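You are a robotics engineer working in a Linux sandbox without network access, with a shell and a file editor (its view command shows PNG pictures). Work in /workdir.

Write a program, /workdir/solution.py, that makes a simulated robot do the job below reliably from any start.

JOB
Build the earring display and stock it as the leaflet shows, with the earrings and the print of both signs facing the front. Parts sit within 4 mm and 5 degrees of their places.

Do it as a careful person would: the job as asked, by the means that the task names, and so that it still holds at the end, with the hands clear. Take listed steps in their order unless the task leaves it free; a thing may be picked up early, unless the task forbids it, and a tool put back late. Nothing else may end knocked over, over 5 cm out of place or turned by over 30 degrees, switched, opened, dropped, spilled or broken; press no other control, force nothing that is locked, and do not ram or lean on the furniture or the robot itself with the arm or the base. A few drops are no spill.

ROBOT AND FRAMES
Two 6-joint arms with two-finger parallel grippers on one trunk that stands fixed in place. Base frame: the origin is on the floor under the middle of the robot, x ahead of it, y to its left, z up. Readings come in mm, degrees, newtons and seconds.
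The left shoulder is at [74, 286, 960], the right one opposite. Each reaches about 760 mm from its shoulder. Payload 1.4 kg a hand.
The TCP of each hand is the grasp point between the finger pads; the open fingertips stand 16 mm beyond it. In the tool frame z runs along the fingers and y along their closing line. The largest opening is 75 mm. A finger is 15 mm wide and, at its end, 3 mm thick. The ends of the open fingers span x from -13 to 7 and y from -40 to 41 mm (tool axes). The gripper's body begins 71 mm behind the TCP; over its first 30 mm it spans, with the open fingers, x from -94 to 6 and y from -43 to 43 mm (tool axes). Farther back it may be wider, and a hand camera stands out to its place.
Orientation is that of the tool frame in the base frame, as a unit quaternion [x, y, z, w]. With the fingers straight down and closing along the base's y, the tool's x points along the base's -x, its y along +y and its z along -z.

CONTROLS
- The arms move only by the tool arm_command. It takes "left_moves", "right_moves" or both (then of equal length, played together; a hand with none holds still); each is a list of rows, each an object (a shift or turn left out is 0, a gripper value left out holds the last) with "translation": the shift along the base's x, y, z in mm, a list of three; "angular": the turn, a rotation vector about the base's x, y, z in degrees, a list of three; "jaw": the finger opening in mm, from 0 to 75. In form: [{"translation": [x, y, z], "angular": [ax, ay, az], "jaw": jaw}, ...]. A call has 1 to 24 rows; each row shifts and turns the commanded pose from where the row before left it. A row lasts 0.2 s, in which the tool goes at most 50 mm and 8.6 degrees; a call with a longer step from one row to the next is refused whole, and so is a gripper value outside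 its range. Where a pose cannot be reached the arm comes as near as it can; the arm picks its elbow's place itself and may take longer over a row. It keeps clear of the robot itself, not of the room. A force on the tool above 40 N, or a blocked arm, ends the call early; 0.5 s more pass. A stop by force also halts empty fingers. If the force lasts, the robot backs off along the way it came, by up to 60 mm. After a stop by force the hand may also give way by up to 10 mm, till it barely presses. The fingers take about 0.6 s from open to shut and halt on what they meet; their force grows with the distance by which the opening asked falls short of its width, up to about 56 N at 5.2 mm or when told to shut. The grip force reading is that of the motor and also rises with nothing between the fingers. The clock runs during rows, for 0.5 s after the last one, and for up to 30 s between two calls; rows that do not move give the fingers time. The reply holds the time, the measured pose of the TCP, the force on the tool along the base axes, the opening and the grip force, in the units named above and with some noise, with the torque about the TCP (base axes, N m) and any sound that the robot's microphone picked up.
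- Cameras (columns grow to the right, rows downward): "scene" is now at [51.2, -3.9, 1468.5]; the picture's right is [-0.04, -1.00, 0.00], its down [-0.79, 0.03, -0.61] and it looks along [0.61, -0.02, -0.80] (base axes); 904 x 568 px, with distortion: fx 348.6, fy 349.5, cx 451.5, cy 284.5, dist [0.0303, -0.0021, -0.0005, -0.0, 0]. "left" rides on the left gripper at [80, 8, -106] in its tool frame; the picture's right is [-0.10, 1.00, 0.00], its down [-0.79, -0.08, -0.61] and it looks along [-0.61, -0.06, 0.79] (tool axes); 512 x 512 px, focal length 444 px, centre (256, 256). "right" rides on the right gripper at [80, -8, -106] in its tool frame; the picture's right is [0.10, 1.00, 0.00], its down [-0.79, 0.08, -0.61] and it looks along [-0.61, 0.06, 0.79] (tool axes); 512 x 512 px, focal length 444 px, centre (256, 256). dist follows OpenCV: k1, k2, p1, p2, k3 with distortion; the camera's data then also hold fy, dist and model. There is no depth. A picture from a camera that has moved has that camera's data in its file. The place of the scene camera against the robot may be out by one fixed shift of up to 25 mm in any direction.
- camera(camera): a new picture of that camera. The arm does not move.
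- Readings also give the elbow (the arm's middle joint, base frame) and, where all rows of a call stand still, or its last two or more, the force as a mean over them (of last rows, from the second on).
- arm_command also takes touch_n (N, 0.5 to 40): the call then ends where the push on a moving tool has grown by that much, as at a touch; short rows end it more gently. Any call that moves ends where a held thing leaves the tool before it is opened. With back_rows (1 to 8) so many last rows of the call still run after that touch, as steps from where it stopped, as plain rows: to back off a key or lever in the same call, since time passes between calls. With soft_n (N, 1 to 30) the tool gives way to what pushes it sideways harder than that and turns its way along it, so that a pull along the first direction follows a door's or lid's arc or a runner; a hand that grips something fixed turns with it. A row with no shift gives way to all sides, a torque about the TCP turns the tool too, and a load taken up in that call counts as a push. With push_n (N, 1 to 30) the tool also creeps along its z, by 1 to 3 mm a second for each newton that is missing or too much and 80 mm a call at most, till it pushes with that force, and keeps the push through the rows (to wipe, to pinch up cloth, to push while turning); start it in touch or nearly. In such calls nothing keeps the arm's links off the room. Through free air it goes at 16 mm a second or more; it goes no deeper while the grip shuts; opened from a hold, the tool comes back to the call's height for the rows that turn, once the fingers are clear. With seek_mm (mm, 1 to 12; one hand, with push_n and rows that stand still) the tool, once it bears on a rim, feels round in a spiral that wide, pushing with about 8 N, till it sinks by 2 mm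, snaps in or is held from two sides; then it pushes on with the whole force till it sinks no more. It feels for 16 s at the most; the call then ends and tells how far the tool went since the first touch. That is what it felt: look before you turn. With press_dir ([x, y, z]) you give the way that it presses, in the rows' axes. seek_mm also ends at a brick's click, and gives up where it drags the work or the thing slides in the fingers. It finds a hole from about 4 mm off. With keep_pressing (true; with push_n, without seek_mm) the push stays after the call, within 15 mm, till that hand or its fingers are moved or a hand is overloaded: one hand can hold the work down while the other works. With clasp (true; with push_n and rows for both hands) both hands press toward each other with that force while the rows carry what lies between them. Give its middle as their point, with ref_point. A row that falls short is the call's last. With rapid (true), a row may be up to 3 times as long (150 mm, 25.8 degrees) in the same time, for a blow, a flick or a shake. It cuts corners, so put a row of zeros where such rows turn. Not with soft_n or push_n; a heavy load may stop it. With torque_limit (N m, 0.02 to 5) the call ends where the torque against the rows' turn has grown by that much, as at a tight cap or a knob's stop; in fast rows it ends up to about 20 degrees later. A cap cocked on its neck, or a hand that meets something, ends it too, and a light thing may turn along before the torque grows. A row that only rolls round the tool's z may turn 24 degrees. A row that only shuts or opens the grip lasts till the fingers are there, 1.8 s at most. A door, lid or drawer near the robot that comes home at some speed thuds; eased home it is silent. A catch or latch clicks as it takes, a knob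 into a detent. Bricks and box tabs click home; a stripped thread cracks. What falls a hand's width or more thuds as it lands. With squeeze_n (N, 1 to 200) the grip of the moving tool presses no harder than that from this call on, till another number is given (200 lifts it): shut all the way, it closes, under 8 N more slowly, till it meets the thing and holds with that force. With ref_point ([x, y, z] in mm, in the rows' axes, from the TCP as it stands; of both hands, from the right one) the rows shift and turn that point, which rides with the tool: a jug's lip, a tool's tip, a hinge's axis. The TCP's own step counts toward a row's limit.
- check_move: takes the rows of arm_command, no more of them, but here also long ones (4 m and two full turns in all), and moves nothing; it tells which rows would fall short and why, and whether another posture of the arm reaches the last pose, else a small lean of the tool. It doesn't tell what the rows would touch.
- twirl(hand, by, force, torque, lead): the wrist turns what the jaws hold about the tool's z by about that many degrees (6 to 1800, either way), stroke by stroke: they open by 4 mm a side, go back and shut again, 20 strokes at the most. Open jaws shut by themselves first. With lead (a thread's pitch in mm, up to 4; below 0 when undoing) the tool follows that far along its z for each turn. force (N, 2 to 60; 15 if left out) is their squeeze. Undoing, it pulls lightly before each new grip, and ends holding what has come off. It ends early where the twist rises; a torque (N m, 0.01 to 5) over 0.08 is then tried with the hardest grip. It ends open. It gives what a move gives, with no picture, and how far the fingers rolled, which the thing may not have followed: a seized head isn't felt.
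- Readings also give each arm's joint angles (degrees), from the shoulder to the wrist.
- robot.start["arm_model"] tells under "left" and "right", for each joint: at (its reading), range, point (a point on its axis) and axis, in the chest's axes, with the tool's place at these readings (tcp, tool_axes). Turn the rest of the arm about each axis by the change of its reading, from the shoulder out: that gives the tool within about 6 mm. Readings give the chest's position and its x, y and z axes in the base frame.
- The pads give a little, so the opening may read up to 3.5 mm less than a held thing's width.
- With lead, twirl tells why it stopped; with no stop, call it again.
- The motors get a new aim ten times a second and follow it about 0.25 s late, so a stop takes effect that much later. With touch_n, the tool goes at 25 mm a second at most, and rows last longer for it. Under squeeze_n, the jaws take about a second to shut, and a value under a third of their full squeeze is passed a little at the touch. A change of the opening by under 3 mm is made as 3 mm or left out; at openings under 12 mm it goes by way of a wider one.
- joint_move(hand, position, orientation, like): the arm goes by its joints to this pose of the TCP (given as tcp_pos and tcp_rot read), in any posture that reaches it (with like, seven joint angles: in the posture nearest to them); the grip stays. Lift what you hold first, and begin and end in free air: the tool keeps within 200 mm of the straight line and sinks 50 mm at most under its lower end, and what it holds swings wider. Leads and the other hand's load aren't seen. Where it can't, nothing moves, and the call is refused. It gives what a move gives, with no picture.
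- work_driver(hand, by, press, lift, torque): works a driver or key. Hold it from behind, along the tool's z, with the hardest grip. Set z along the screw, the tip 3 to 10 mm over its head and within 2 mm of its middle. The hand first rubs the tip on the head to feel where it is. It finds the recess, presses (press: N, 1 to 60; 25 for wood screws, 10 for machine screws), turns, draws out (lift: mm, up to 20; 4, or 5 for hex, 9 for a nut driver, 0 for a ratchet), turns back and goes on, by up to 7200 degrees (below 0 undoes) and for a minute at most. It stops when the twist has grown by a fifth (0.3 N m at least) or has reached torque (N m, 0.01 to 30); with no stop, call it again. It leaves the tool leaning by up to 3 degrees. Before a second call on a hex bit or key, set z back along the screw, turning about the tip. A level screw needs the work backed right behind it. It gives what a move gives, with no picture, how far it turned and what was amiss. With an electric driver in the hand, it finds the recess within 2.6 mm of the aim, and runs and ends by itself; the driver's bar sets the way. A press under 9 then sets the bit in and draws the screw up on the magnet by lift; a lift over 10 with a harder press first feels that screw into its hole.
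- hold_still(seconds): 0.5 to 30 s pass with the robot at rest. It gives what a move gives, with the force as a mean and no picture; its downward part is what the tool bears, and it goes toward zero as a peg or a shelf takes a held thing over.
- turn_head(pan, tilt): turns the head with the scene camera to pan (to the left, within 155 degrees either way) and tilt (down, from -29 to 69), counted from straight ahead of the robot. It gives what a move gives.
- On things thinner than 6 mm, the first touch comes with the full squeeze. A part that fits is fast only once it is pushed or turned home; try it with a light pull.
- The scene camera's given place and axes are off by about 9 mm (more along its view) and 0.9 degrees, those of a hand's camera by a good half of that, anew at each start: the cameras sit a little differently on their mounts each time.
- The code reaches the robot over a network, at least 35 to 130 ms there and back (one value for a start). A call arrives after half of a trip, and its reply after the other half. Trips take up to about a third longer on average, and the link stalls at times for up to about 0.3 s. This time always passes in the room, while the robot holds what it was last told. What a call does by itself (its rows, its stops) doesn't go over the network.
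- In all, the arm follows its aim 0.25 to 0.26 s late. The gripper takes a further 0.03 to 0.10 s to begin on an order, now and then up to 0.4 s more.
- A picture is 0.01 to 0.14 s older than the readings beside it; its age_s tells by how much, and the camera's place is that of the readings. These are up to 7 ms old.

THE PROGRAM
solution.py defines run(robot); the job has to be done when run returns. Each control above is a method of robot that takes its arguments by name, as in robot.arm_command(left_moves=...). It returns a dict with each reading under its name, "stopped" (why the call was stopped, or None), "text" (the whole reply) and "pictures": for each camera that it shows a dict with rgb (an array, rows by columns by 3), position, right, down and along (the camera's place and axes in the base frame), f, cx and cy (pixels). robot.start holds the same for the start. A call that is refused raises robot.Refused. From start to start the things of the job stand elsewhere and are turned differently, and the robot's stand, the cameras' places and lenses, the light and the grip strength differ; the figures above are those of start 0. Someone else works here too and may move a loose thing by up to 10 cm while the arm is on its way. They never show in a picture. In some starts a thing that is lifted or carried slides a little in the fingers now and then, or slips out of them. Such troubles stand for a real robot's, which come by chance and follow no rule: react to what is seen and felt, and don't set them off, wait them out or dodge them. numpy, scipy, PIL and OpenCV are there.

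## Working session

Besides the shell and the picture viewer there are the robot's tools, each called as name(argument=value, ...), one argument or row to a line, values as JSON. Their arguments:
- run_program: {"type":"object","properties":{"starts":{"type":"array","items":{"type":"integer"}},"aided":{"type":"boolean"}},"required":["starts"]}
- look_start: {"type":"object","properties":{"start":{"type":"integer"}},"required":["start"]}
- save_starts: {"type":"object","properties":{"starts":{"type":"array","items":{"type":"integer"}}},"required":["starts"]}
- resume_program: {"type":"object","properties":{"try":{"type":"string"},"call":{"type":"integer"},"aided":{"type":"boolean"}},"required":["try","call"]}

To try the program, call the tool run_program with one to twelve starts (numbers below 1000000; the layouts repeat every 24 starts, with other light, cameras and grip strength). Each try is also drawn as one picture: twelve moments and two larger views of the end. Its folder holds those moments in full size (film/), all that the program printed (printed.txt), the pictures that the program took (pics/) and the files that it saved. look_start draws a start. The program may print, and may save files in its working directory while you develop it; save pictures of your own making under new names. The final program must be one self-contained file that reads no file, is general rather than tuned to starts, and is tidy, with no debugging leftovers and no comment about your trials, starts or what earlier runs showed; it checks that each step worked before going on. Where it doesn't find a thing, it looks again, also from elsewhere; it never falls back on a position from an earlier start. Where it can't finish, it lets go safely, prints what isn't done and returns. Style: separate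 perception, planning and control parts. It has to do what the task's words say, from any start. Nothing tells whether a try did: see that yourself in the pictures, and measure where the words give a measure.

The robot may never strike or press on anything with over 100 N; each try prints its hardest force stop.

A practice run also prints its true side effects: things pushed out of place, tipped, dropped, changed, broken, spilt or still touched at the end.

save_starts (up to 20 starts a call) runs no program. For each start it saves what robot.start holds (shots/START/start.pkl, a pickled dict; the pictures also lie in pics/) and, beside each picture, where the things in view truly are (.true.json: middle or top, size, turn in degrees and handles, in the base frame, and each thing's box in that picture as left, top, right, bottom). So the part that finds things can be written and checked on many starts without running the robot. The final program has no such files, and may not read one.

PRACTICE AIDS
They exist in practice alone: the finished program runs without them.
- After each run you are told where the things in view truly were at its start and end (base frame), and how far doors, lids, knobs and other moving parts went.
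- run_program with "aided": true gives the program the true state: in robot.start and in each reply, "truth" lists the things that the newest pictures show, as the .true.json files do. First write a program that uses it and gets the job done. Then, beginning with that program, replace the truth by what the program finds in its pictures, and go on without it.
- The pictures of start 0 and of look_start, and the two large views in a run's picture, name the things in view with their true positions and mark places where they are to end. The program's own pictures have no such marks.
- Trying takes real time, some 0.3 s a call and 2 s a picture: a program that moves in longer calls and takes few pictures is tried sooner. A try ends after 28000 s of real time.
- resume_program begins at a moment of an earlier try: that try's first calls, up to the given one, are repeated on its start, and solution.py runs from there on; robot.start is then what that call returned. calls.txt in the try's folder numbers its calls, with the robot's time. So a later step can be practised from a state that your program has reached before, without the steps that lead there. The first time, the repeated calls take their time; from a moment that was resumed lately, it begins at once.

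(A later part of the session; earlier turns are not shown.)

View /tmp/s.png

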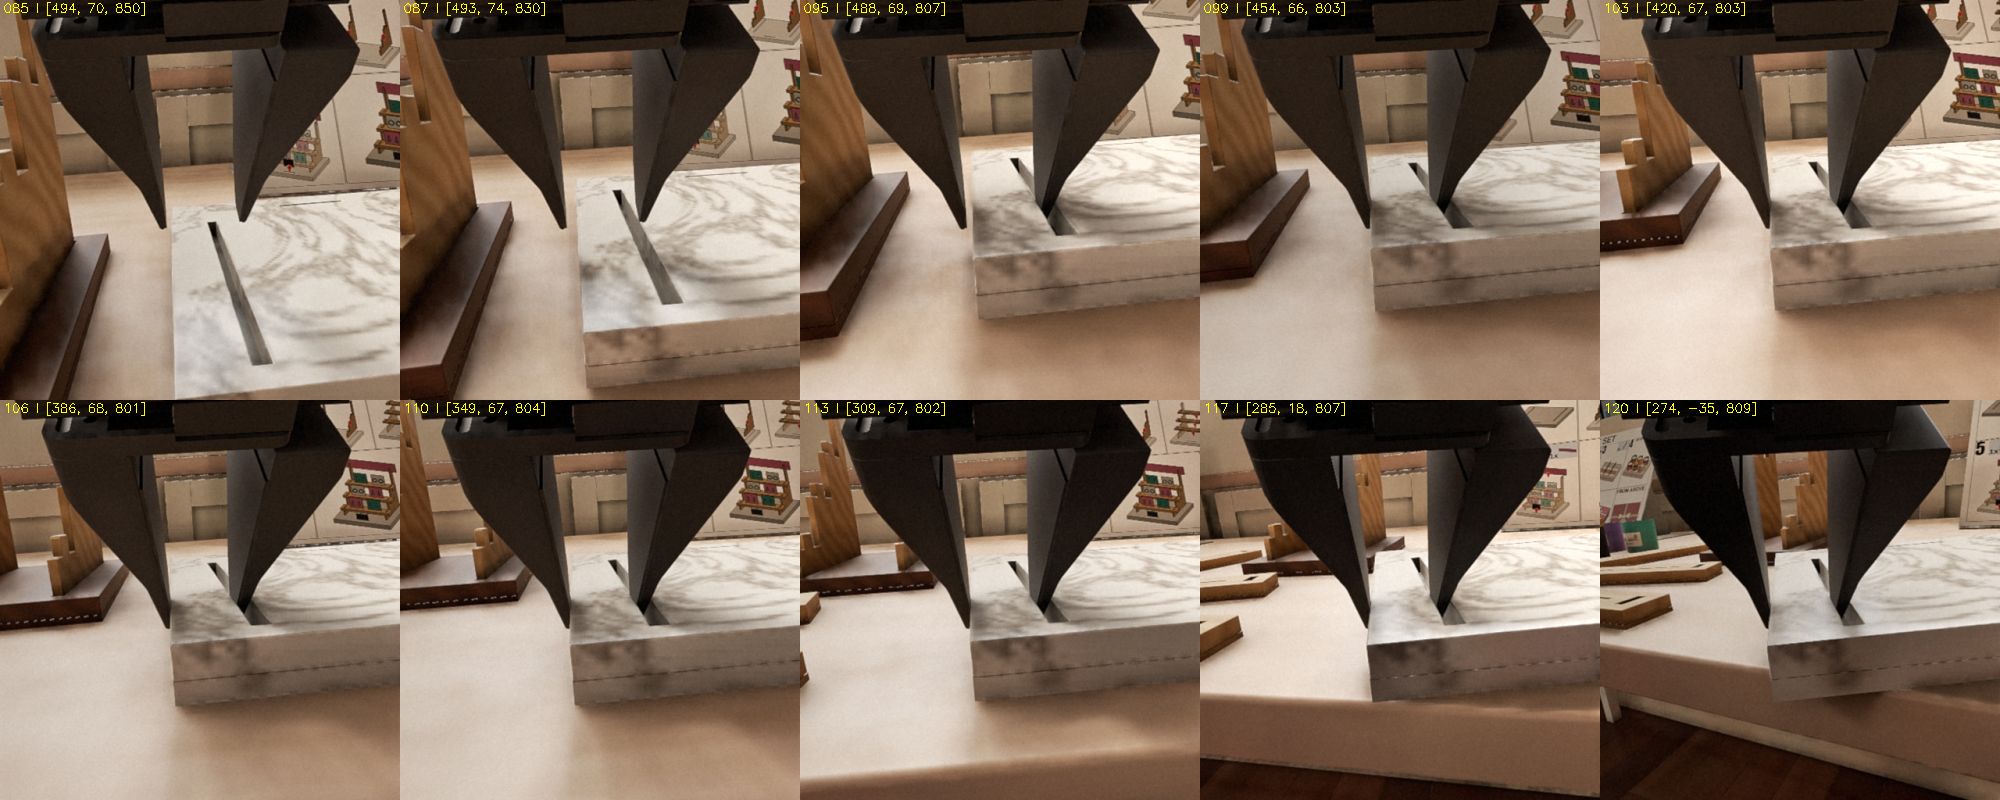

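```bash
cd /workdir/dev; wc -l src/*; cat src/h_skills.py
```

```text
   120 src/a_geometry.py
   323 src/b_models.py
   219 src/c_belief.py
   297 src/d_vision.py
   230 src/e_survey.py
   293 src/f_planning.py
   142 src/f_seats.py
   205 src/f_workplace.py
   206 src/g_control.py
   525 src/h_skills.py
   166 src/i_sliding.py
   216 src/j_job.py
  2942 total
# ======================================================================================
# Control: looking, picking and fitting
# ======================================================================================


class Hands:
    """The two arms at work: one handles a part while the other one's camera watches."""

    def __init__(self, rig):
        self.rig, self.belief, self.arms = rig, rig.belief, rig.arms
        self.fence, self.views, self.match = None, [], 0
        self.filled, self.origin, self.first_hold = [], {}, {}

    def space(self, hand, **options):
        return Space(self.belief, hand, self.fence, **options)

    def park(self, hand):
        arm = self.arms[hand]
        if travel(arm.joints, PARKED[hand]) > 40:
            arm.follow(route(self.space(hand), arm.joints, PARKED[hand], arm.opening))

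    def go(self, hand, q, jaw=None):
        """Takes an arm to a posture, to stand there with a given opening; the other arm makes way if need be."""
        arm = self.arms[hand]
        if jaw is not None and jaw < arm.jaw:
            self.back_out(hand)
            arm.set_jaw(jaw, squeeze=15)
        if self.space(hand).room_to_other_arm(q[None], arm.opening)[0] < 25:
            self.park(OTHER[hand])
        try:
            path = route(self.space(hand), arm.joints, q, arm.opening)
        except NoWay:
            self.park(OTHER[hand])
            path = route(self.space(hand), arm.joints, q, arm.opening)
        arm.follow(path)
        if jaw not in (None, arm.jaw):
            arm.set_jaw(jaw)

    def look(self, cameras, *subjects, plausible=lambda belief: True, least=.35, each=.25, guesses=()):
        """Corrects the belief by a picture from each camera, if they show the subjects about where expected.

        With several guesses to start from, the one that ends up matching best is taken.
        """
        names = list(dict.fromkeys(name for subject in subjects for name in steady_family(self.belief, subject)))
        self.views = views = [self.rig.view(hand) for hand in cameras]
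        fits = [best_fit(guess, views, names, [*cameras, *subjects], plausible) for guess in guesses or [self.belief]]
        fit = max(fits, key=lambda fit: fit.share() + fit.share(subjects[0]))
        self.match, shown = fit.share(subjects[0]), [name for name in subjects if fit.expected.get(name, 0) > 10]
        good = fit.share() > least and all(fit.share(name) > each for name in shown)
        self.note(views, fit, subjects, good) #D
        if good:
            self.belief.adopt(fit.belief)
        return good

    def close_on(self, name, hand, grip):
        """Brings the open jaws round a thing, guided by the hand's camera, and shuts them."""
        arm, belief = self.arms[hand], self.belief
        tool = as_gripped(belief, name) @ grip
        jaw = choose_jaw(self.space(hand, ignore=[name], alone=True), name, tool)
        self.go(hand, arm.posture_for(tool @ shift(z=-STAND_OFF)), jaw)
        for _ in range(3):
            belief.loosen(belief.family(name)[0], lying(2, .8))
            for stand_off in (STAND_OFF - 8, 0):
                if belief.parent[name] in SHELVES:
                    self.lean_of(hand, name)
                if not self.look([hand], name):
                    raise Setback(f'the {name} is not where it was')
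                tool = as_gripped(belief, name) @ grip @ shift(z=-stand_off)
                arm.glide(tool)
                if gap(tool, belief.world(hand))[2] > -9:
                    arm.settle(tool, tool @ shift(z=8), np.array([1.5, 1.2, 1.2, 1, 1, 1]), 3)
            self.look([hand], name)
            self.say('close', jaw, gap(grip, belief.relative(hand, name))) #D
            if gap(grip, belief.relative(hand, name))[2] > -4 and self.grips(hand, name):
                return
            self.withdraw(hand, jaw)
        raise Setback(f'the fingers do not get round the {name}')

    def grips(self, hand, name):
        """Shuts the jaws and tells whether the thing is between them."""
        self.arms[hand].set_jaw(0)
        return max(.5, thickness_of(name) - 2.5) < self.arms[hand].opening < thickness_of(name) + 1.5

    def pick(self, name, hand, grip, lift=LIFT):
        arm, belief = self.arms[hand], self.belief
        self.close_on(name, hand, grip)
        self.origin[name] = belief.parent[name], belief.local[name]
        self.take_in_hand(name, hand)
        arm.relax()
        goal = belief.world(name)[2, 3] + lift
        while (short := goal - belief.world(name)[2, 3]) > 9:
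            arm.glide(shift(z=min(short, lift)) @ belief.world(hand), 5, free=False)
            if kind_of(name) in ('side', 'shelf'):
                self.find_in_hand(name, hand)
            self.say('held', arm.opening, gap(grip, belief.relative(hand, name))) #D
            goal -= 3

    def find_in_hand(self, name, hand):
        """Sees how a large part sits between the fingers; it may have slid down a long way."""
        for slide in (0, 10, 20):
            self.belief.allow_slide(name, 1 + slide / 5)
            if self.look([hand], name, least=.48, guesses=[self.belief.slid(name, slide)]):
                return
        if not self.look([hand], name):
            raise Setback(f'the {name} is not in the hand')

    def take_in_hand(self, name, hand):
        """The closing pads have centred the thing and turned it parallel to themselves."""
        belief, across = self.belief, thin_axis(name)
        local = belief.relative(name, hand)
        normal = local[:3, :3] @ across
        local = turn(np.cross(normal, Y) * np.sign(normal[1]), 1 / RAD) @ local
        self.first_hold[name] = local = shift(y=-local[1, 3]) @ local
        belief.put(name, hand, local, np.zeros(6))
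        belief.loosen(name, np.r_[1.2 - 1.05 * across, .2 + across], inverse(local)[:3, 3])

    def watch(self, hand, seat, tools):
        """Brings the other hand's camera to where it tells most about the part over its seat."""
        watcher, postures = self.arms[OTHER[hand]], self.arms[hand].posture_for(np.array(tools))
        names = [seat.name] + steady_family(self.belief, 'base')
        later = self.belief.copy()
        later.opening[watcher.hand] = WIDE_OPEN
        later.set_joints(hand, later.as_read(hand, postures[-1]))
        later.strain(hand, later.world(seat.name)[:3, 3])
        unsettle_display(later, self.filled, 1.5)
        later = foresee(later, hand, postures[-1], names)[0]
        space = Space(later, watcher.hand, self.fence)
        for q in postures[:-1]:
            space.avoid_other_arm(q)
        for q in ranked_views(space, seat.frame(later)[:3, 3] + Z * seat.depth, names, seat.concern)[:4]:
            with contextlib.suppress(NoWay):
                watcher.follow(route(self.space(watcher.hand), watcher.joints, q, watcher.opening))
                if watcher.jaw != WIDE_OPEN:
                    watcher.set_jaw(WIDE_OPEN)
                return
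        raise Setback(f'no view of the place for the {seat.name}')

    def let_go(self, name, hand, parent):
        self.arms[hand].relax()
        self.belief.hand_over(name, parent)
        self.withdraw(hand, thickness_of(name) + JAW_PLAY)

    def withdraw(self, hand, jaw):
        arm = self.arms[hand]
        if jaw != arm.jaw:
            arm.set_jaw(jaw)
        arm.glide(way_out(self.space(hand), self.belief.world(hand), jaw), free=False)

    def check_hold(self, hand):
        """A shelf that has left the fingers is to be sought all over the table, another part in its old slot."""
        for name in self.belief.riders(hand):
            if not self.grips(hand, name):
                print(f'The {name} has slipped out of the hand.')
                self.say('LOST', name, self.belief.world(name)[:3, 3]) #D
                if kind_of(name) == 'shelf':
                    del self.belief.parent[name]
                else:
                    self.belief.put(name, *self.origin[name], 2 * play_in_rest(name))

    def back_out(self, hand):
        """Takes a hand clear of whatever it is near; empty jaws open first."""
        arm, belief = self.arms[hand], self.belief
        space = self.space(hand, alone=True)
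        for _ in range(2):
            if space.clearance(arm.joints[None], 0)[0] > 9:
                return
            if belief.riders(hand):
                tools = between(belief.world(hand), shift(z=35) @ belief.world(hand), 7)
                return arm.glide(tools[(space.reach(tools[1:]) > 3).cumprod().sum()], 4, free=False)
            self.withdraw(hand, arm.jaw)

    def set_down(self, name, hand, parent, place):
        """Lowers the held thing gently to a place on the table or in a rest, and lets go."""
        arm, belief = self.arms[hand], self.belief

        def tool(height):
            return shift(z=height) @ belief.world(parent) @ place @ inverse(belief.local[name])

        self.go(hand, arm.posture_for(tool(30)))
        if parent != 'table':
            self.look([hand], name, parent)
            arm.settle(tool(18), tool(18) @ belief.local[name], np.array([1, .5, 2, 1, 1, 1]))
        arm.glide(tool(8), free=parent == 'table')
        arm.bear([tool(height) for height in (6, 4, 2, 0, 0, 0)], -np.outer((0, 0, 0, 1, 2, 2), Z),
                 belief.world(name)[:3, 3])
        self.let_go(name, hand, parent)
        if parent == 'table':
            belief.put(name, 'table', flat(belief.spot(name)), lying(4, 2))
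        self.look([hand], name)

    def put_back(self):
        """Returns whatever the hands hold to where they took it from."""
        for hand in HANDS:
            for name in self.belief.riders(hand):
                self.set_down(name, hand, *self.origin[name])

    def release(self):
        """Lets go of a part that has come to rest on something just short of its old place."""
        for hand in HANDS:
            for name in self.belief.riders(hand):
                parent, place = self.origin[name]
                if length(gap(place, self.belief.relative(name, parent))[:3]) < 80:
                    self.let_go(name, hand, 'table')

    def draw_back(self):
        """Takes both arms out of the work and out of the scene camera's view.  They keep the parts that they carry."""
        for hand, arm in self.arms.items():
            self.check_hold(hand)
            if arm.jaw == 0 and not self.belief.riders(hand):
                arm.set_jaw(arm.opening + JAW_PLAY)
            self.back_out(hand)
        for hand in HANDS:
            self.park(hand)

    def visit(self, hand, target, names, concern, belief=None, **distances):
        """Takes a hand's camera to a telling view of things."""
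        space = Space(belief or self.belief, hand, self.fence, alone=True)
        for q in ranked_views(space, target, names, concern, **distances)[:4]:
            with contextlib.suppress(NoWay):
                return self.go(hand, q)
        raise Setback(f'no view of the {names[0]} is in reach')

    def lean_of(self, hand, card):
        """Takes a picture of a card on the display and tells how it leans."""
        if not self.look([hand], self.belief.parent[card]):
            raise Setback(f'the {self.belief.parent[card]} is not where it was')
        lean = card_lean(self.belief, self.views, card)
        self.say('      lean', card, lean, self.truth(card)) #D
        return lean


def steady_family(belief, name):
    """A thing's family without the other cards on the display, which may lean any way."""
    return [other for other in belief.family(name) if other == name or belief.parent[other] not in SHELVES]


def unsettle_display(belief, filled, sway):
    """Allows for the play of the parts in the filled seats, and for the frame swaying sideways by so many degrees."""
    together = {}
    for name in ['base'] + belief.riders('base'):
        belief.loosen(name, SHIFTINESS[kind_of(name)])
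        if kind_of(name) == 'side':
            together[name] = np.r_[0, 0, 0, Y * sway]
            belief.loosen(name, together[name] / 3)
        elif kind_of(name) in ('shelf', 'header'):
            together[name] = np.r_[X * sway * RAD * belief.local[name][2, 3], 0, 0, 0]
    belief.loosen_together(together)
    for seat in filled:
        if seat.kind != 'card':
            seat.stages()[-1].bind(belief)


PRESS = 2.5
LEAN_LIMIT = .085


class Fitting:
    """Feels a held part into its seat, one end after the other, under the eyes of both hands' cameras."""

    def __init__(self, hands, hand, seat):
        self.hands, self.belief, self.hand, self.arm, self.seat = hands, hands.belief, hand, hands.arms[hand], seat
        self.force = np.zeros(3)

    def tool_for(self, part):
        return self.seat.placed(self.belief, part) @ inverse(self.belief.local[self.seat.name])

    def miss(self, end):
        return self.seat.miss(self.belief, end)

    def caught(self, end):
        return self.seat.caught(self.belief, end)

    def seated(self, allowed=2.5):
        return max(self.miss(end)[2] for end in (-1, 1)) < allowed

    def inspect(self, sway=1.5, slides=(0,)):
        seat, belief = self.seat, self.belief
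        unsettle_display(belief, self.hands.filled, sway if seat.bridges or seat.kind == 'card' else 0)
        belief.allow_slip(seat.name, 1 if self.force.any() else .2)
        prior = belief.copy()
        seen = self.hands.look(HANDS, seat.name, *seat.holders, plausible=seat.possible,
                               guesses=[belief.slid(seat.name, way) for way in slides])
        if seat.kind == 'side' and self.hands.match < .5 and self.seek_lower(prior):
            seen = seat.possible(belief)
        self.hands.say('   ', tag_of(), self.miss(seat.end), self.miss(-seat.end), gap(np.eye(4), seat.part(belief))[3:], 'lean', np.array([gap(np.eye(4), belief.local[n])[4] for n in belief.riders('base') if kind_of(n) == 'side'])) #D
        if not seen:
            raise Setback(f'the {seat.name} is not seen over its place')

    def seek_lower(self, prior):
        """A tall part can slide down a long way and stay in the fingers, even until it runs aground."""
        seat, hands = self.seat, self.hands
        prior.put(seat.name, self.hand, hands.first_hold[seat.name], np.zeros(6))
        prior.loosen(self.hand, 2.5 * TOOL_SPREAD)
        guesses = [prior.slid(seat.name, way) for way in range(0, 80, 10)]
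        for guess in guesses:
            guess.allow_slip(seat.name, 4)
            guess.allow_slide(seat.name, 5)
        hands.say('    SEEK', hands.match) #D
        return hands.look(HANDS, seat.name, *seat.holders, each=max(.5, hands.match + .1), guesses=guesses)

    def steer(self, end, *stages):
        """Takes the part through stages of (rows, pose, force at one end), all in the seat's axes, and looks."""
        seat, belief = self.seat, self.belief
        part, parts, forces = seat.part(belief), [], []
        for rows, next_part, next_force in stages:
            parts += list(between(part, next_part, rows))
            forces += list(np.linspace(self.force, next_force, rows + 1)[1:])
            part, self.force = next_part, next_force
        point = carry(belief.world(seat.name) @ seat.axes, seat.tip(end))
        self.arm.bear([self.tool_for(part) for part in parts], forces @ seat.frame(belief)[:3, :3].T, point)
        self.inspect()

    def run(self):
        seat, hands = self.seat, self.hands
        if not seat.holds(self.belief):
            hands.go(self.hand, self.arm.posture_for(self.tool_for(seat.approach(25))))
        hands.watch(self.hand, seat, [self.tool_for(part) for part in (seat.approach(25), np.eye(4), seat.approach(0))])
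        self.belief.allow_slip(seat.name, 3)
        self.belief.allow_slide(seat.name, 3)
        self.inspect(sway=.3, slides=(0, 6, 12, -8))
        try:
            for self.seat in seat.stages():
                self.enter()
            if seat.bridges:
                self.straighten()
        except Slipped:
            if not seat.holds(self.belief):
                raise
            self.belief.allow_slide(seat.name, 6)
        hands.let_go(seat.name, self.hand, seat.parent)
        self.verify()
        hands.filled.append(seat)

    def enter(self):
        seat = self.seat
        first, second = seat.end, -seat.end
        tried = {first: 0, second: 0}
        for presses in range(4):
            while not seat.holds(self.belief):
                end = second if self.caught(first) else first
                if tried[end] == 6:
                    self.draw_out()
                    raise Setback(f'the {seat.name} does not catch')
                if end == first or seat.bridges:
                    self.catch(end, tried[end])
                else:
                    self.level(tried[end])
                tried[end] += 1
            if not self.seated():
                self.press_home(3 + presses)
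            if self.seated():
                return
        self.draw_out()
        raise Setback(f'the {seat.name} does not go home')

    def draw_out(self):
        """Lifts the part level out of its seat, so that it takes nothing along."""
        self.arm.glide(self.tool_for(shift(z=self.seat.depth + 8)), 2, free=False)

    def verify(self):
        """Looks at the part once the hand has let go of it."""
        seat, belief, hands = self.seat, self.belief, self.hands
        if seat.kind == 'shelf':
            belief.local[seat.name] = belief.local[seat.name] @ turn(X, -seat.tilt(belief)[0])
        for _ in range(2):
            belief.loosen(seat.name, [.5, .5, 1, 1, 1, .3])
            unsettle_display(belief, hands.filled, 1.5)
            if seat.kind == 'card' and hands.look(HANDS, seat.parent):
                if card_lean(belief, hands.views, seat.name) is not None:
                    hands.say('    DONE', hands.truth(seat.name)) #D
                    return
            seen = hands.look(HANDS, seat.name, plausible=seat.possible)
            hands.say('    DONE', self.miss(seat.end), self.miss(-seat.end), gap(np.eye(4), seat.part(belief))[3:], frame_lean(belief), hands.truth(seat.name)) #D
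            if seen and self.seated(3.5) and (seat.kind != 'header' or abs(frame_lean(belief)) < 1.1):
                return
        raise Setback(f'the {seat.name} does not sit right')

    def catch(self, end, attempt):
        """Sets one end down by its place and sweeps it across until it drops in."""
        seat, feels, leads = self.seat, self.seat.feels, end == self.seat.end
        sway = min(LEAN_LIMIT * (seat.ends[0][1][2] + seat.depth), 11) * X * feels
        landing, hover, other_height = seat.landing(seat.end), seat.hover, seat.depth / 2 - 1
        if attempt and not leads:
            # The end that is in would jam if it lay much lower than this one.
            landing, hover, other_height = landing * ((1, -.5)[attempt % 2], .6, 0), 4, other_height + 2.5

        def at(place, height):
            place = seat.home(self.belief, end) + place + Z * (seat.depth + height)
            return seat.slanted(end, place, *(place[1:] + (0, seat.rise) if leads else (0, other_height)), seat.roll)

        if attempt:
            self.arm.glide(self.tool_for(at(self.miss(end) * (1, 1, 0), hover)), 3, free=False)
        self.force = 0 * Z
        self.arm.glide(self.tool_for(at(landing, hover)), 4, free=leads)
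        self.inspect()
        self.steer(end, (3, at(landing, 0), 0 * Z), (3, at(landing, -1), -PRESS * Z))
        for effort in (2, 3, 3.5)[:3 if leads else 2]:
            miss = self.miss(end)
            if self.caught(end) or np.abs(miss * feels).max() > 6:
                break
            way, goal = -np.sign(miss) * feels, miss * (1 - feels) * X * (not seat.bridges)
            self.steer(end, (7, at(goal + way * (1 + sway), -1), effort * way / length(way) - PRESS * Z),
                       (4, at(goal, -1), -PRESS * Z))

    def level(self, attempt):
        """With one corner in the slot: sinks it, slides it to the slot's end and lowers the other corner."""
        seat, end = self.seat, self.seat.end

        def at(x, z, share):
            return seat.slanted(end, np.array([x * end, 0, z]), 0, z + share * max(seat.rise, seat.depth + 4))

        self.steer(end, (3, at(-6, 3, .9), Y - Z), (3, at(-5, 1, 1), -Y - Z), (2, at(-4, 1, 1), -Z))
        along, height = 2.5 * end * X, self.miss(end)[2].clip(0, 3) + 1.5
        slide = [(4, at(1.5, height, 1), along), (3, at(1.5, height, .75), along)]
        # If that has failed before, the corner is pushed on until it is seen at the slot's end.
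        for effort in (1, 1.3, 1.7) if attempt else ():
            if self.caught(end) and self.miss(end)[0] * end < -2.2:
                self.steer(end, *[(4, at(1.5, height + 1, .75), effort * along + way * Y / 2) for way in (1, -1)])
                slide = []
        self.steer(end, *slide, (3, at(1.5, 1, .5), along - Z + .7 * Y), (3, at(1, 0, .2), .7 * along - Z - .7 * Y),
                   (2, at(0, 0, 0), -2 * Z))

    def press_home(self, force):
        """With both ends caught: lowers the part level, shaking it a little."""
        height = self.seat.part(self.belief)[2, 3]
        self.steer(0, (3, shift(z=height * .8), 0 * Z), (3, shift(z=height * .3), X + Y - force / 2 * Z),
                   (3, shift(), -X - Y - force * Z), (2, shift(), -force * Z))

    def straighten(self):
        """Brings the display's frame upright by the part in the hand."""
        seat, belief = self.seat, self.belief
        for _ in range(4):
            lean = frame_lean(belief)
            off = lean * RAD * (seat.frame(belief)[2, 3] - belief.world('base')[2, 3])
            if abs(lean) < .7 or seat.kind == 'shelf' and (abs(lean) < 1.2 or abs(off) < 2):
                return
            self.steer(0, (4, shift(x=-off) @ seat.part(belief), 0 * Z))


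LEAN_ALLOWED = 4.1
WEDGED = .45


class Righting:
    """Stands a leaning card up between two fingers, slowly and with no touch on the display.

    A card leans as far as its foot lets it.  Tipped right back, its foot slides to the front of the
    slot; brought forward from there, it comes to rest upright against the slot's front wall.
    """

    def __init__(self, hands, card, hand, fork):
        self.hands, self.belief, self.card, self.hand, self.fork = hands, hands.belief, card, hand, fork
        self.arm, self.slant = hands.arms[hand], FORK_DEPTH * abs(fork[2, 1])

    def place(self):
        return self.belief.world(self.belief.parent[self.card]) @ upright(self.belief, self.card)

    def lean(self):
        return self.hands.lean_of(self.hand, self.card)

    def offset(self):
        """How far behind the upright card's top the middle between the fingers lies."""
        top = SHAPES['card'].size[2] - FORK_DEPTH / 2
        return carry(inverse(self.place()) @ self.belief.world(self.hand) @ inverse(self.fork), top * Z)[1]

    def forced(self, way):
        """The least lean to one side that the opposite finger forces; at the top, a millimetre makes a degree."""
        return way * self.offset() - (self.arm.opening - self.slant - thickness_of(self.card)) / 2

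    def set_gap(self, width):
        self.arm.set_jaw(width + self.slant, squeeze=5)

    def creep(self, back):
        self.arm.creep(back * self.place()[:3, 1])

    def straddle(self):
        above = shift(z=STAND_OFF) @ self.place() @ self.fork
        self.hands.go(self.hand, self.arm.posture_for(above), FORK_OPEN + self.slant)
        unsettle_display(self.belief, self.hands.filled, .5)
        for height in (FORK_DEPTH + 7, 0):
            self.lean()
            tool = shift(z=height) @ self.place() @ self.fork
            self.arm.glide(tool, 4)
            self.arm.settle(tool, tool @ shift(z=TIP), np.array([5, 1.5, 2.5, 3, 3, 2]), 4)
            self.arm.relax()

    def close_in(self, lean):
        """Narrows the fingers round the card's top without touching it."""
        for _ in range(4):
            miss = -.88 * lean - self.offset()
            if abs(miss) < .5:
                break
            self.creep(miss)
            lean = self.lean() or lean
        self.set_gap(FORK_NARROW + self.slant / 2)

    def push(self, way, goal, blind_goal):
        """Pushes the card's top to the back (1) or the front (-1) until it leans to that side by the goal."""
        for _ in range(14):
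            if self.hands.rig.grip_force[self.hand] > WEDGED:
                self.hands.say('      wedged') #D
                self.arm.set_jaw(self.arm.jaw + 3.2, squeeze=5)
            lean = self.lean()
            self.hands.say('      pushed', self.forced(way)) #D
            if self.forced(way) > blind_goal if lean is None else max(self.forced(way), -way * lean) > goal:
                return
            self.creep(way * np.clip(goal - 3.5 - self.forced(way), 1, 3.5))

    def run(self):
        self.straddle()
        for attempt in range(3):
            lean = self.lean()
            if lean is not None and abs(lean) < LEAN_ALLOWED or lean is None and attempt:
                break
            self.close_in(lean or 0)
            self.push(1, 4.5, 3.2)
            self.push(-1, -1 + .5 * attempt, -1 + .5 * attempt)
            self.hands.rig.wait(2.5)
            self.set_gap(FORK_OPEN)
            self.hands.say('      open') #D
        self.arm.glide(shift(z=STAND_OFF) @ self.belief.world(self.hand), 4)


def frame_lean(belief):
    return np.mean([gap(np.eye(4), belief.local[name])[4] for name in SIDES if belief.parent[name] == 'base'])
```

```bash
cd /workdir/dev; cat src/j_job.py
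```

```text
# ======================================================================================
# The job
# ======================================================================================

HEAD_TURNS = ((0, 54), (-14, 48), (16, 58))
AWKWARD = 12.


class Job:
    """The leaflet's steps in their order.  After a setback the hands draw back and the table is surveyed anew."""

    def __init__(self, robot):
        self.rig = Rig(robot)
        self.belief, self.hands = self.rig.belief, Hands(self.rig)
        self.sliding = Sliding(self.hands)
        self.picture = self.bench = self.workplace = self.rest_home = None
        self.seats, self.drawn = [], False
        self.undone = ['base', *SIDES, *SHELVES, *CARDS, 'price', 'header', 'card rest', 'upright cards']

    def run(self):
        self.rig.park_both()
        self.attempt(self.survey, tries=2)
        for hand in HANDS:
            self.attempt(self.calibrate, hand)
        self.mark_out()
        colours = self.picture.card_colours()
        self.attempt(self.place_base, seats_in_order(self.belief, colours), tries=12)
        self.undone.remove('base')
        self.seats = seats_in_order(self.belief, colours)
        for seat in self.seats:
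            self.attempt(self.install, seat, tries=5)
            self.undone.remove(seat.name)
        self.attempt(self.return_rest)
        self.undone.remove('card rest')
        self.attempt(self.tidy_cards, tries=3)
        self.undone.remove('upright cards')

    def attempt(self, step, *subjects, tries=4):
        for number in range(1, tries + 1):
            try:
                if number > 1:
                    self.hands.draw_back()
                    self.survey()
                return step(*subjects)
            except Setback as setback:
                if number == tries:
                    raise
                print(f'Trying again: {setback}.')

    def leave(self):
        """Ends with the hands empty and clear of everything."""
        for step in (self.hands.draw_back, self.hands.put_back, self.hands.release, self.hands.draw_back):
            try:
                step()
            except Setback as setback:
                print(f'While clearing the hands: {setback}.')

    def survey(self):
        for pan, tilt in HEAD_TURNS:
            self.picture = Survey(self.belief, self.rig.scene(pan, tilt))
            missing = self.picture.locate()
            if not missing:
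                if self.bench is None:
                    self.mark_out()
                return
        raise Setback(f'not found: {", ".join(missing)}')

    def mark_out(self):
        self.bench = self.picture.bench()
        self.hands.fence = self.bench.fence

    def calibrate(self, hand):
        """Learns where a hand's camera sits from its fingers, and the arm's errors from the things on the table."""
        hands, belief, arm = self.hands, self.belief, self.rig.arms[hand]
        target = belief.world('base')[:3, 3]
        hands.visit(hand, target, ['base'], lambda later: later.sensitivity(hand, 'base'), near=300)
        for jaw in (25, 50, WIDE_OPEN):
            arm.set_jaw(jaw)
            view = self.rig.view(hand)
            belief.adopt(Fit(belief, lambda guess: dots_of_fingers(guess, view)).belief)
        if not hands.look([hand], *LOOSE_THINGS):
            raise Setback(f'the {hand} camera does not find the base')
        hands.say('calibrated', hand, belief.offset[hand], gap(MOUNT[hand], belief.local[hand + ' camera'])) #D
        hands.park(hand)

    def place_base(self, seats):
        """Step 1: the base comes to where both arms reach all its seats, facing the front."""
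        belief = self.belief
        self.hands.put_back()
        path = slide_path(belief, self.bench, choose_workplace(belief, self.bench, seats))
        self.hands.say('WORKPLACE', path[0], path[-1], len(path)) #D
        for name in loose_shelves(belief):
            hinders = raised(belief, name) or in_the_way(name, belief.spot(name), path) > 0
            if hinders and not self.set_aside(name, path):
                raise Setback(f'no place to put the {name} aside')
        self.sliding.move_base(path)
        self.workplace = belief.spot('base')

    def set_aside(self, name, path, suits=lambda belief: True):
        """Lays a shelf down elsewhere, and tells whether there was a place."""
        hands, belief = self.hands, self.belief
        for spot in parking_spots(belief, self.bench, name, path):
            for spot in (spot, spot + (0, 0, 180)):
                cost, hand, grip = choose_grip(belief, hands.fence, name, [belief.on_table(spot)])
                if np.isfinite(cost) and suits(belief.moved(name, spot)):
                    hands.say('PARK', name, belief.spot(name), spot, hand, cost) #D
                    # The pictures taken for the pick correct the belief; the spot keeps its place by the nearest thing.
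                    near = min(belief.neighbours(name), key=lambda other: apart(name, spot, other, belief.spot(other)))
                    place = inverse(belief.local[near]) @ flat(spot)
                    hands.pick(name, hand, grip)
                    hands.set_down(name, hand, 'table', belief.local[near] @ place)
                    return True
        return False

    def grip_cost(self, belief, seat):
        """The cost of the best grip for a seat; a shelf is taken to lie whichever way round suits better."""
        cost = seat.best_grip(belief, self.bench.fence)[0]
        if seat.kind == 'shelf':
            belief.swap_ends(seat.name)
            other = seat.best_grip(belief, self.bench.fence)[0]
            if other < cost:
                return other
            belief.swap_ends(seat.name)
        return cost

    def install(self, seat):
        """Fetches a part, unless it is in a hand already, and puts it in its seat."""
        hands, belief = self.hands, self.belief
        if belief.parent[seat.name] not in HANDS:
            if not belief.riders('base') and length(stride(belief.spot('base'), self.workplace)) > 20:
                self.place_base(self.seats)
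            self.bring_within_reach(seat)
            cost, hand, grip = seat.best_grip(belief, hands.fence)
            if not np.isfinite(cost):
                raise Setback(f'no grip on the {seat.name} is in reach')
            hands.say('INSTALL', seat.name, hand, cost, seat.end, grip[:3, 3], grip[:3, 2]) #D
            hands.pick(seat.name, hand, grip, 0 if seat.holds(belief) else LIFT)
        Fitting(hands, belief.parent[seat.name], seat).run()

    def bring_within_reach(self, seat):
        """Where no one grip suits both a part's place and its seat, the part is moved on the way.

        The card rest is drawn near, a shelf is laid down elsewhere, a card stops over in the bottom shelf.
        """
        belief, card_seats = self.belief, [other for other in self.seats if other.kind == 'card']
        cost, in_rest = self.grip_cost(belief, seat), belief.parent[seat.name] == 'card rest'
        handle = seat.name == handle_of_rest(belief)
        if in_rest and (handle and np.isinf(cost) if self.drawn else handle or cost > AWKWARD):
            spot = choose_drawn_spot(belief, self.bench, header_seat())
            if length(stride(belief.spot('card rest'), spot)) > 10:
                if self.rest_home is None:
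                    self.rest_home = belief.spot('card rest')
                self.sliding.draw_rest(spot)
            self.drawn, cost = True, self.grip_cost(belief, seat)
        if cost > AWKWARD and seat.kind == 'shelf':
            base = belief.spot('base')[None]
            for limit in (AWKWARD, min(cost - 5, 60)):
                if self.set_aside(seat.name, base, lambda later: self.grip_cost(later, seat) < limit):
                    break
            self.grip_cost(belief, seat)
        elif cost > AWKWARD and in_rest and seat in card_seats[:-2]:
            self.hands.say('STAGE') #D
            self.install(slot_seat(seat.name, card_seats[-1].parent, CARD_X, 0, 11))

    def return_rest(self):
        if self.rest_home is None:
            return
        for _ in range(4):
            back = carry(inverse(flat(self.belief.spot('card rest'))), np.r_[self.rest_home[:2], 0])[1]
            if back < 20:
                return
            self.sliding.push_rest(spot_of(self.belief.world('card rest') @ shift(y=back)))
        raise Setback('the card rest does not go back')

    def leaning_cards(self):
        """Looks over the cards on the display and names those that do not clearly stand upright."""
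        hands, belief, leans = self.hands, self.belief, dict.fromkeys(CARDS)
        for hand in HANDS:
            unclear = [card for card in CARDS if leans[card] is None]
            if unclear:
                unsettle_display(belief, hands.filled, .5)
                later = belief.copy()
                for card in unclear:
                    later.loosen(card, (0, 0, 0, 4, 0, 0))
                target = np.mean([belief.world(card)[:3, 3] for card in unclear], axis=0) + 30 * Z
                hands.visit(hand, target, steady_family(belief, 'base') + unclear,
                            functools.partial(lean_sensitivity, cards=unclear), belief=later, near=200)
                if hands.look([hand], 'base'):
                    leans.update({card: card_lean(belief, hands.views, card) for card in unclear})
        hands.say('LEANS', [lean and round(float(lean), 1) for lean in leans.values()], [hands.truth(card)[-2:] for card in CARDS]) #D
        return {card: lean or 0 for card, lean in leans.items() if lean is None or abs(lean) > LEAN_ALLOWED}

    def stand_up(self, card):
        cost, hand, fork = choose_fork(self.belief, self.bench.fence, card)
        self.hands.say('STAND', card, hand, cost, fork[:3, 3], fork[:3, 2]) #D
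        if np.isfinite(cost):
            Righting(self.hands, card, hand, fork).run()

    def tidy_cards(self):
        """The cards have play in their slots, and any touch on the display may tip them; so they are stood up last."""
        for _ in range(6):
            leans = self.leaning_cards()
            if not leans:
                return
            for card in sorted(leans, key=lambda card: (leans[card] < 0, -self.belief.world(card)[2, 3])):
                self.stand_up(card)
        raise Setback('some cards keep leaning')


def run(robot):
    job = Job(robot)
    try:
        job.run()
    except Setback as setback:
        print(f'Giving up: {setback}.  Not done: {", ".join(job.undone)}.')
    job.leave()
```

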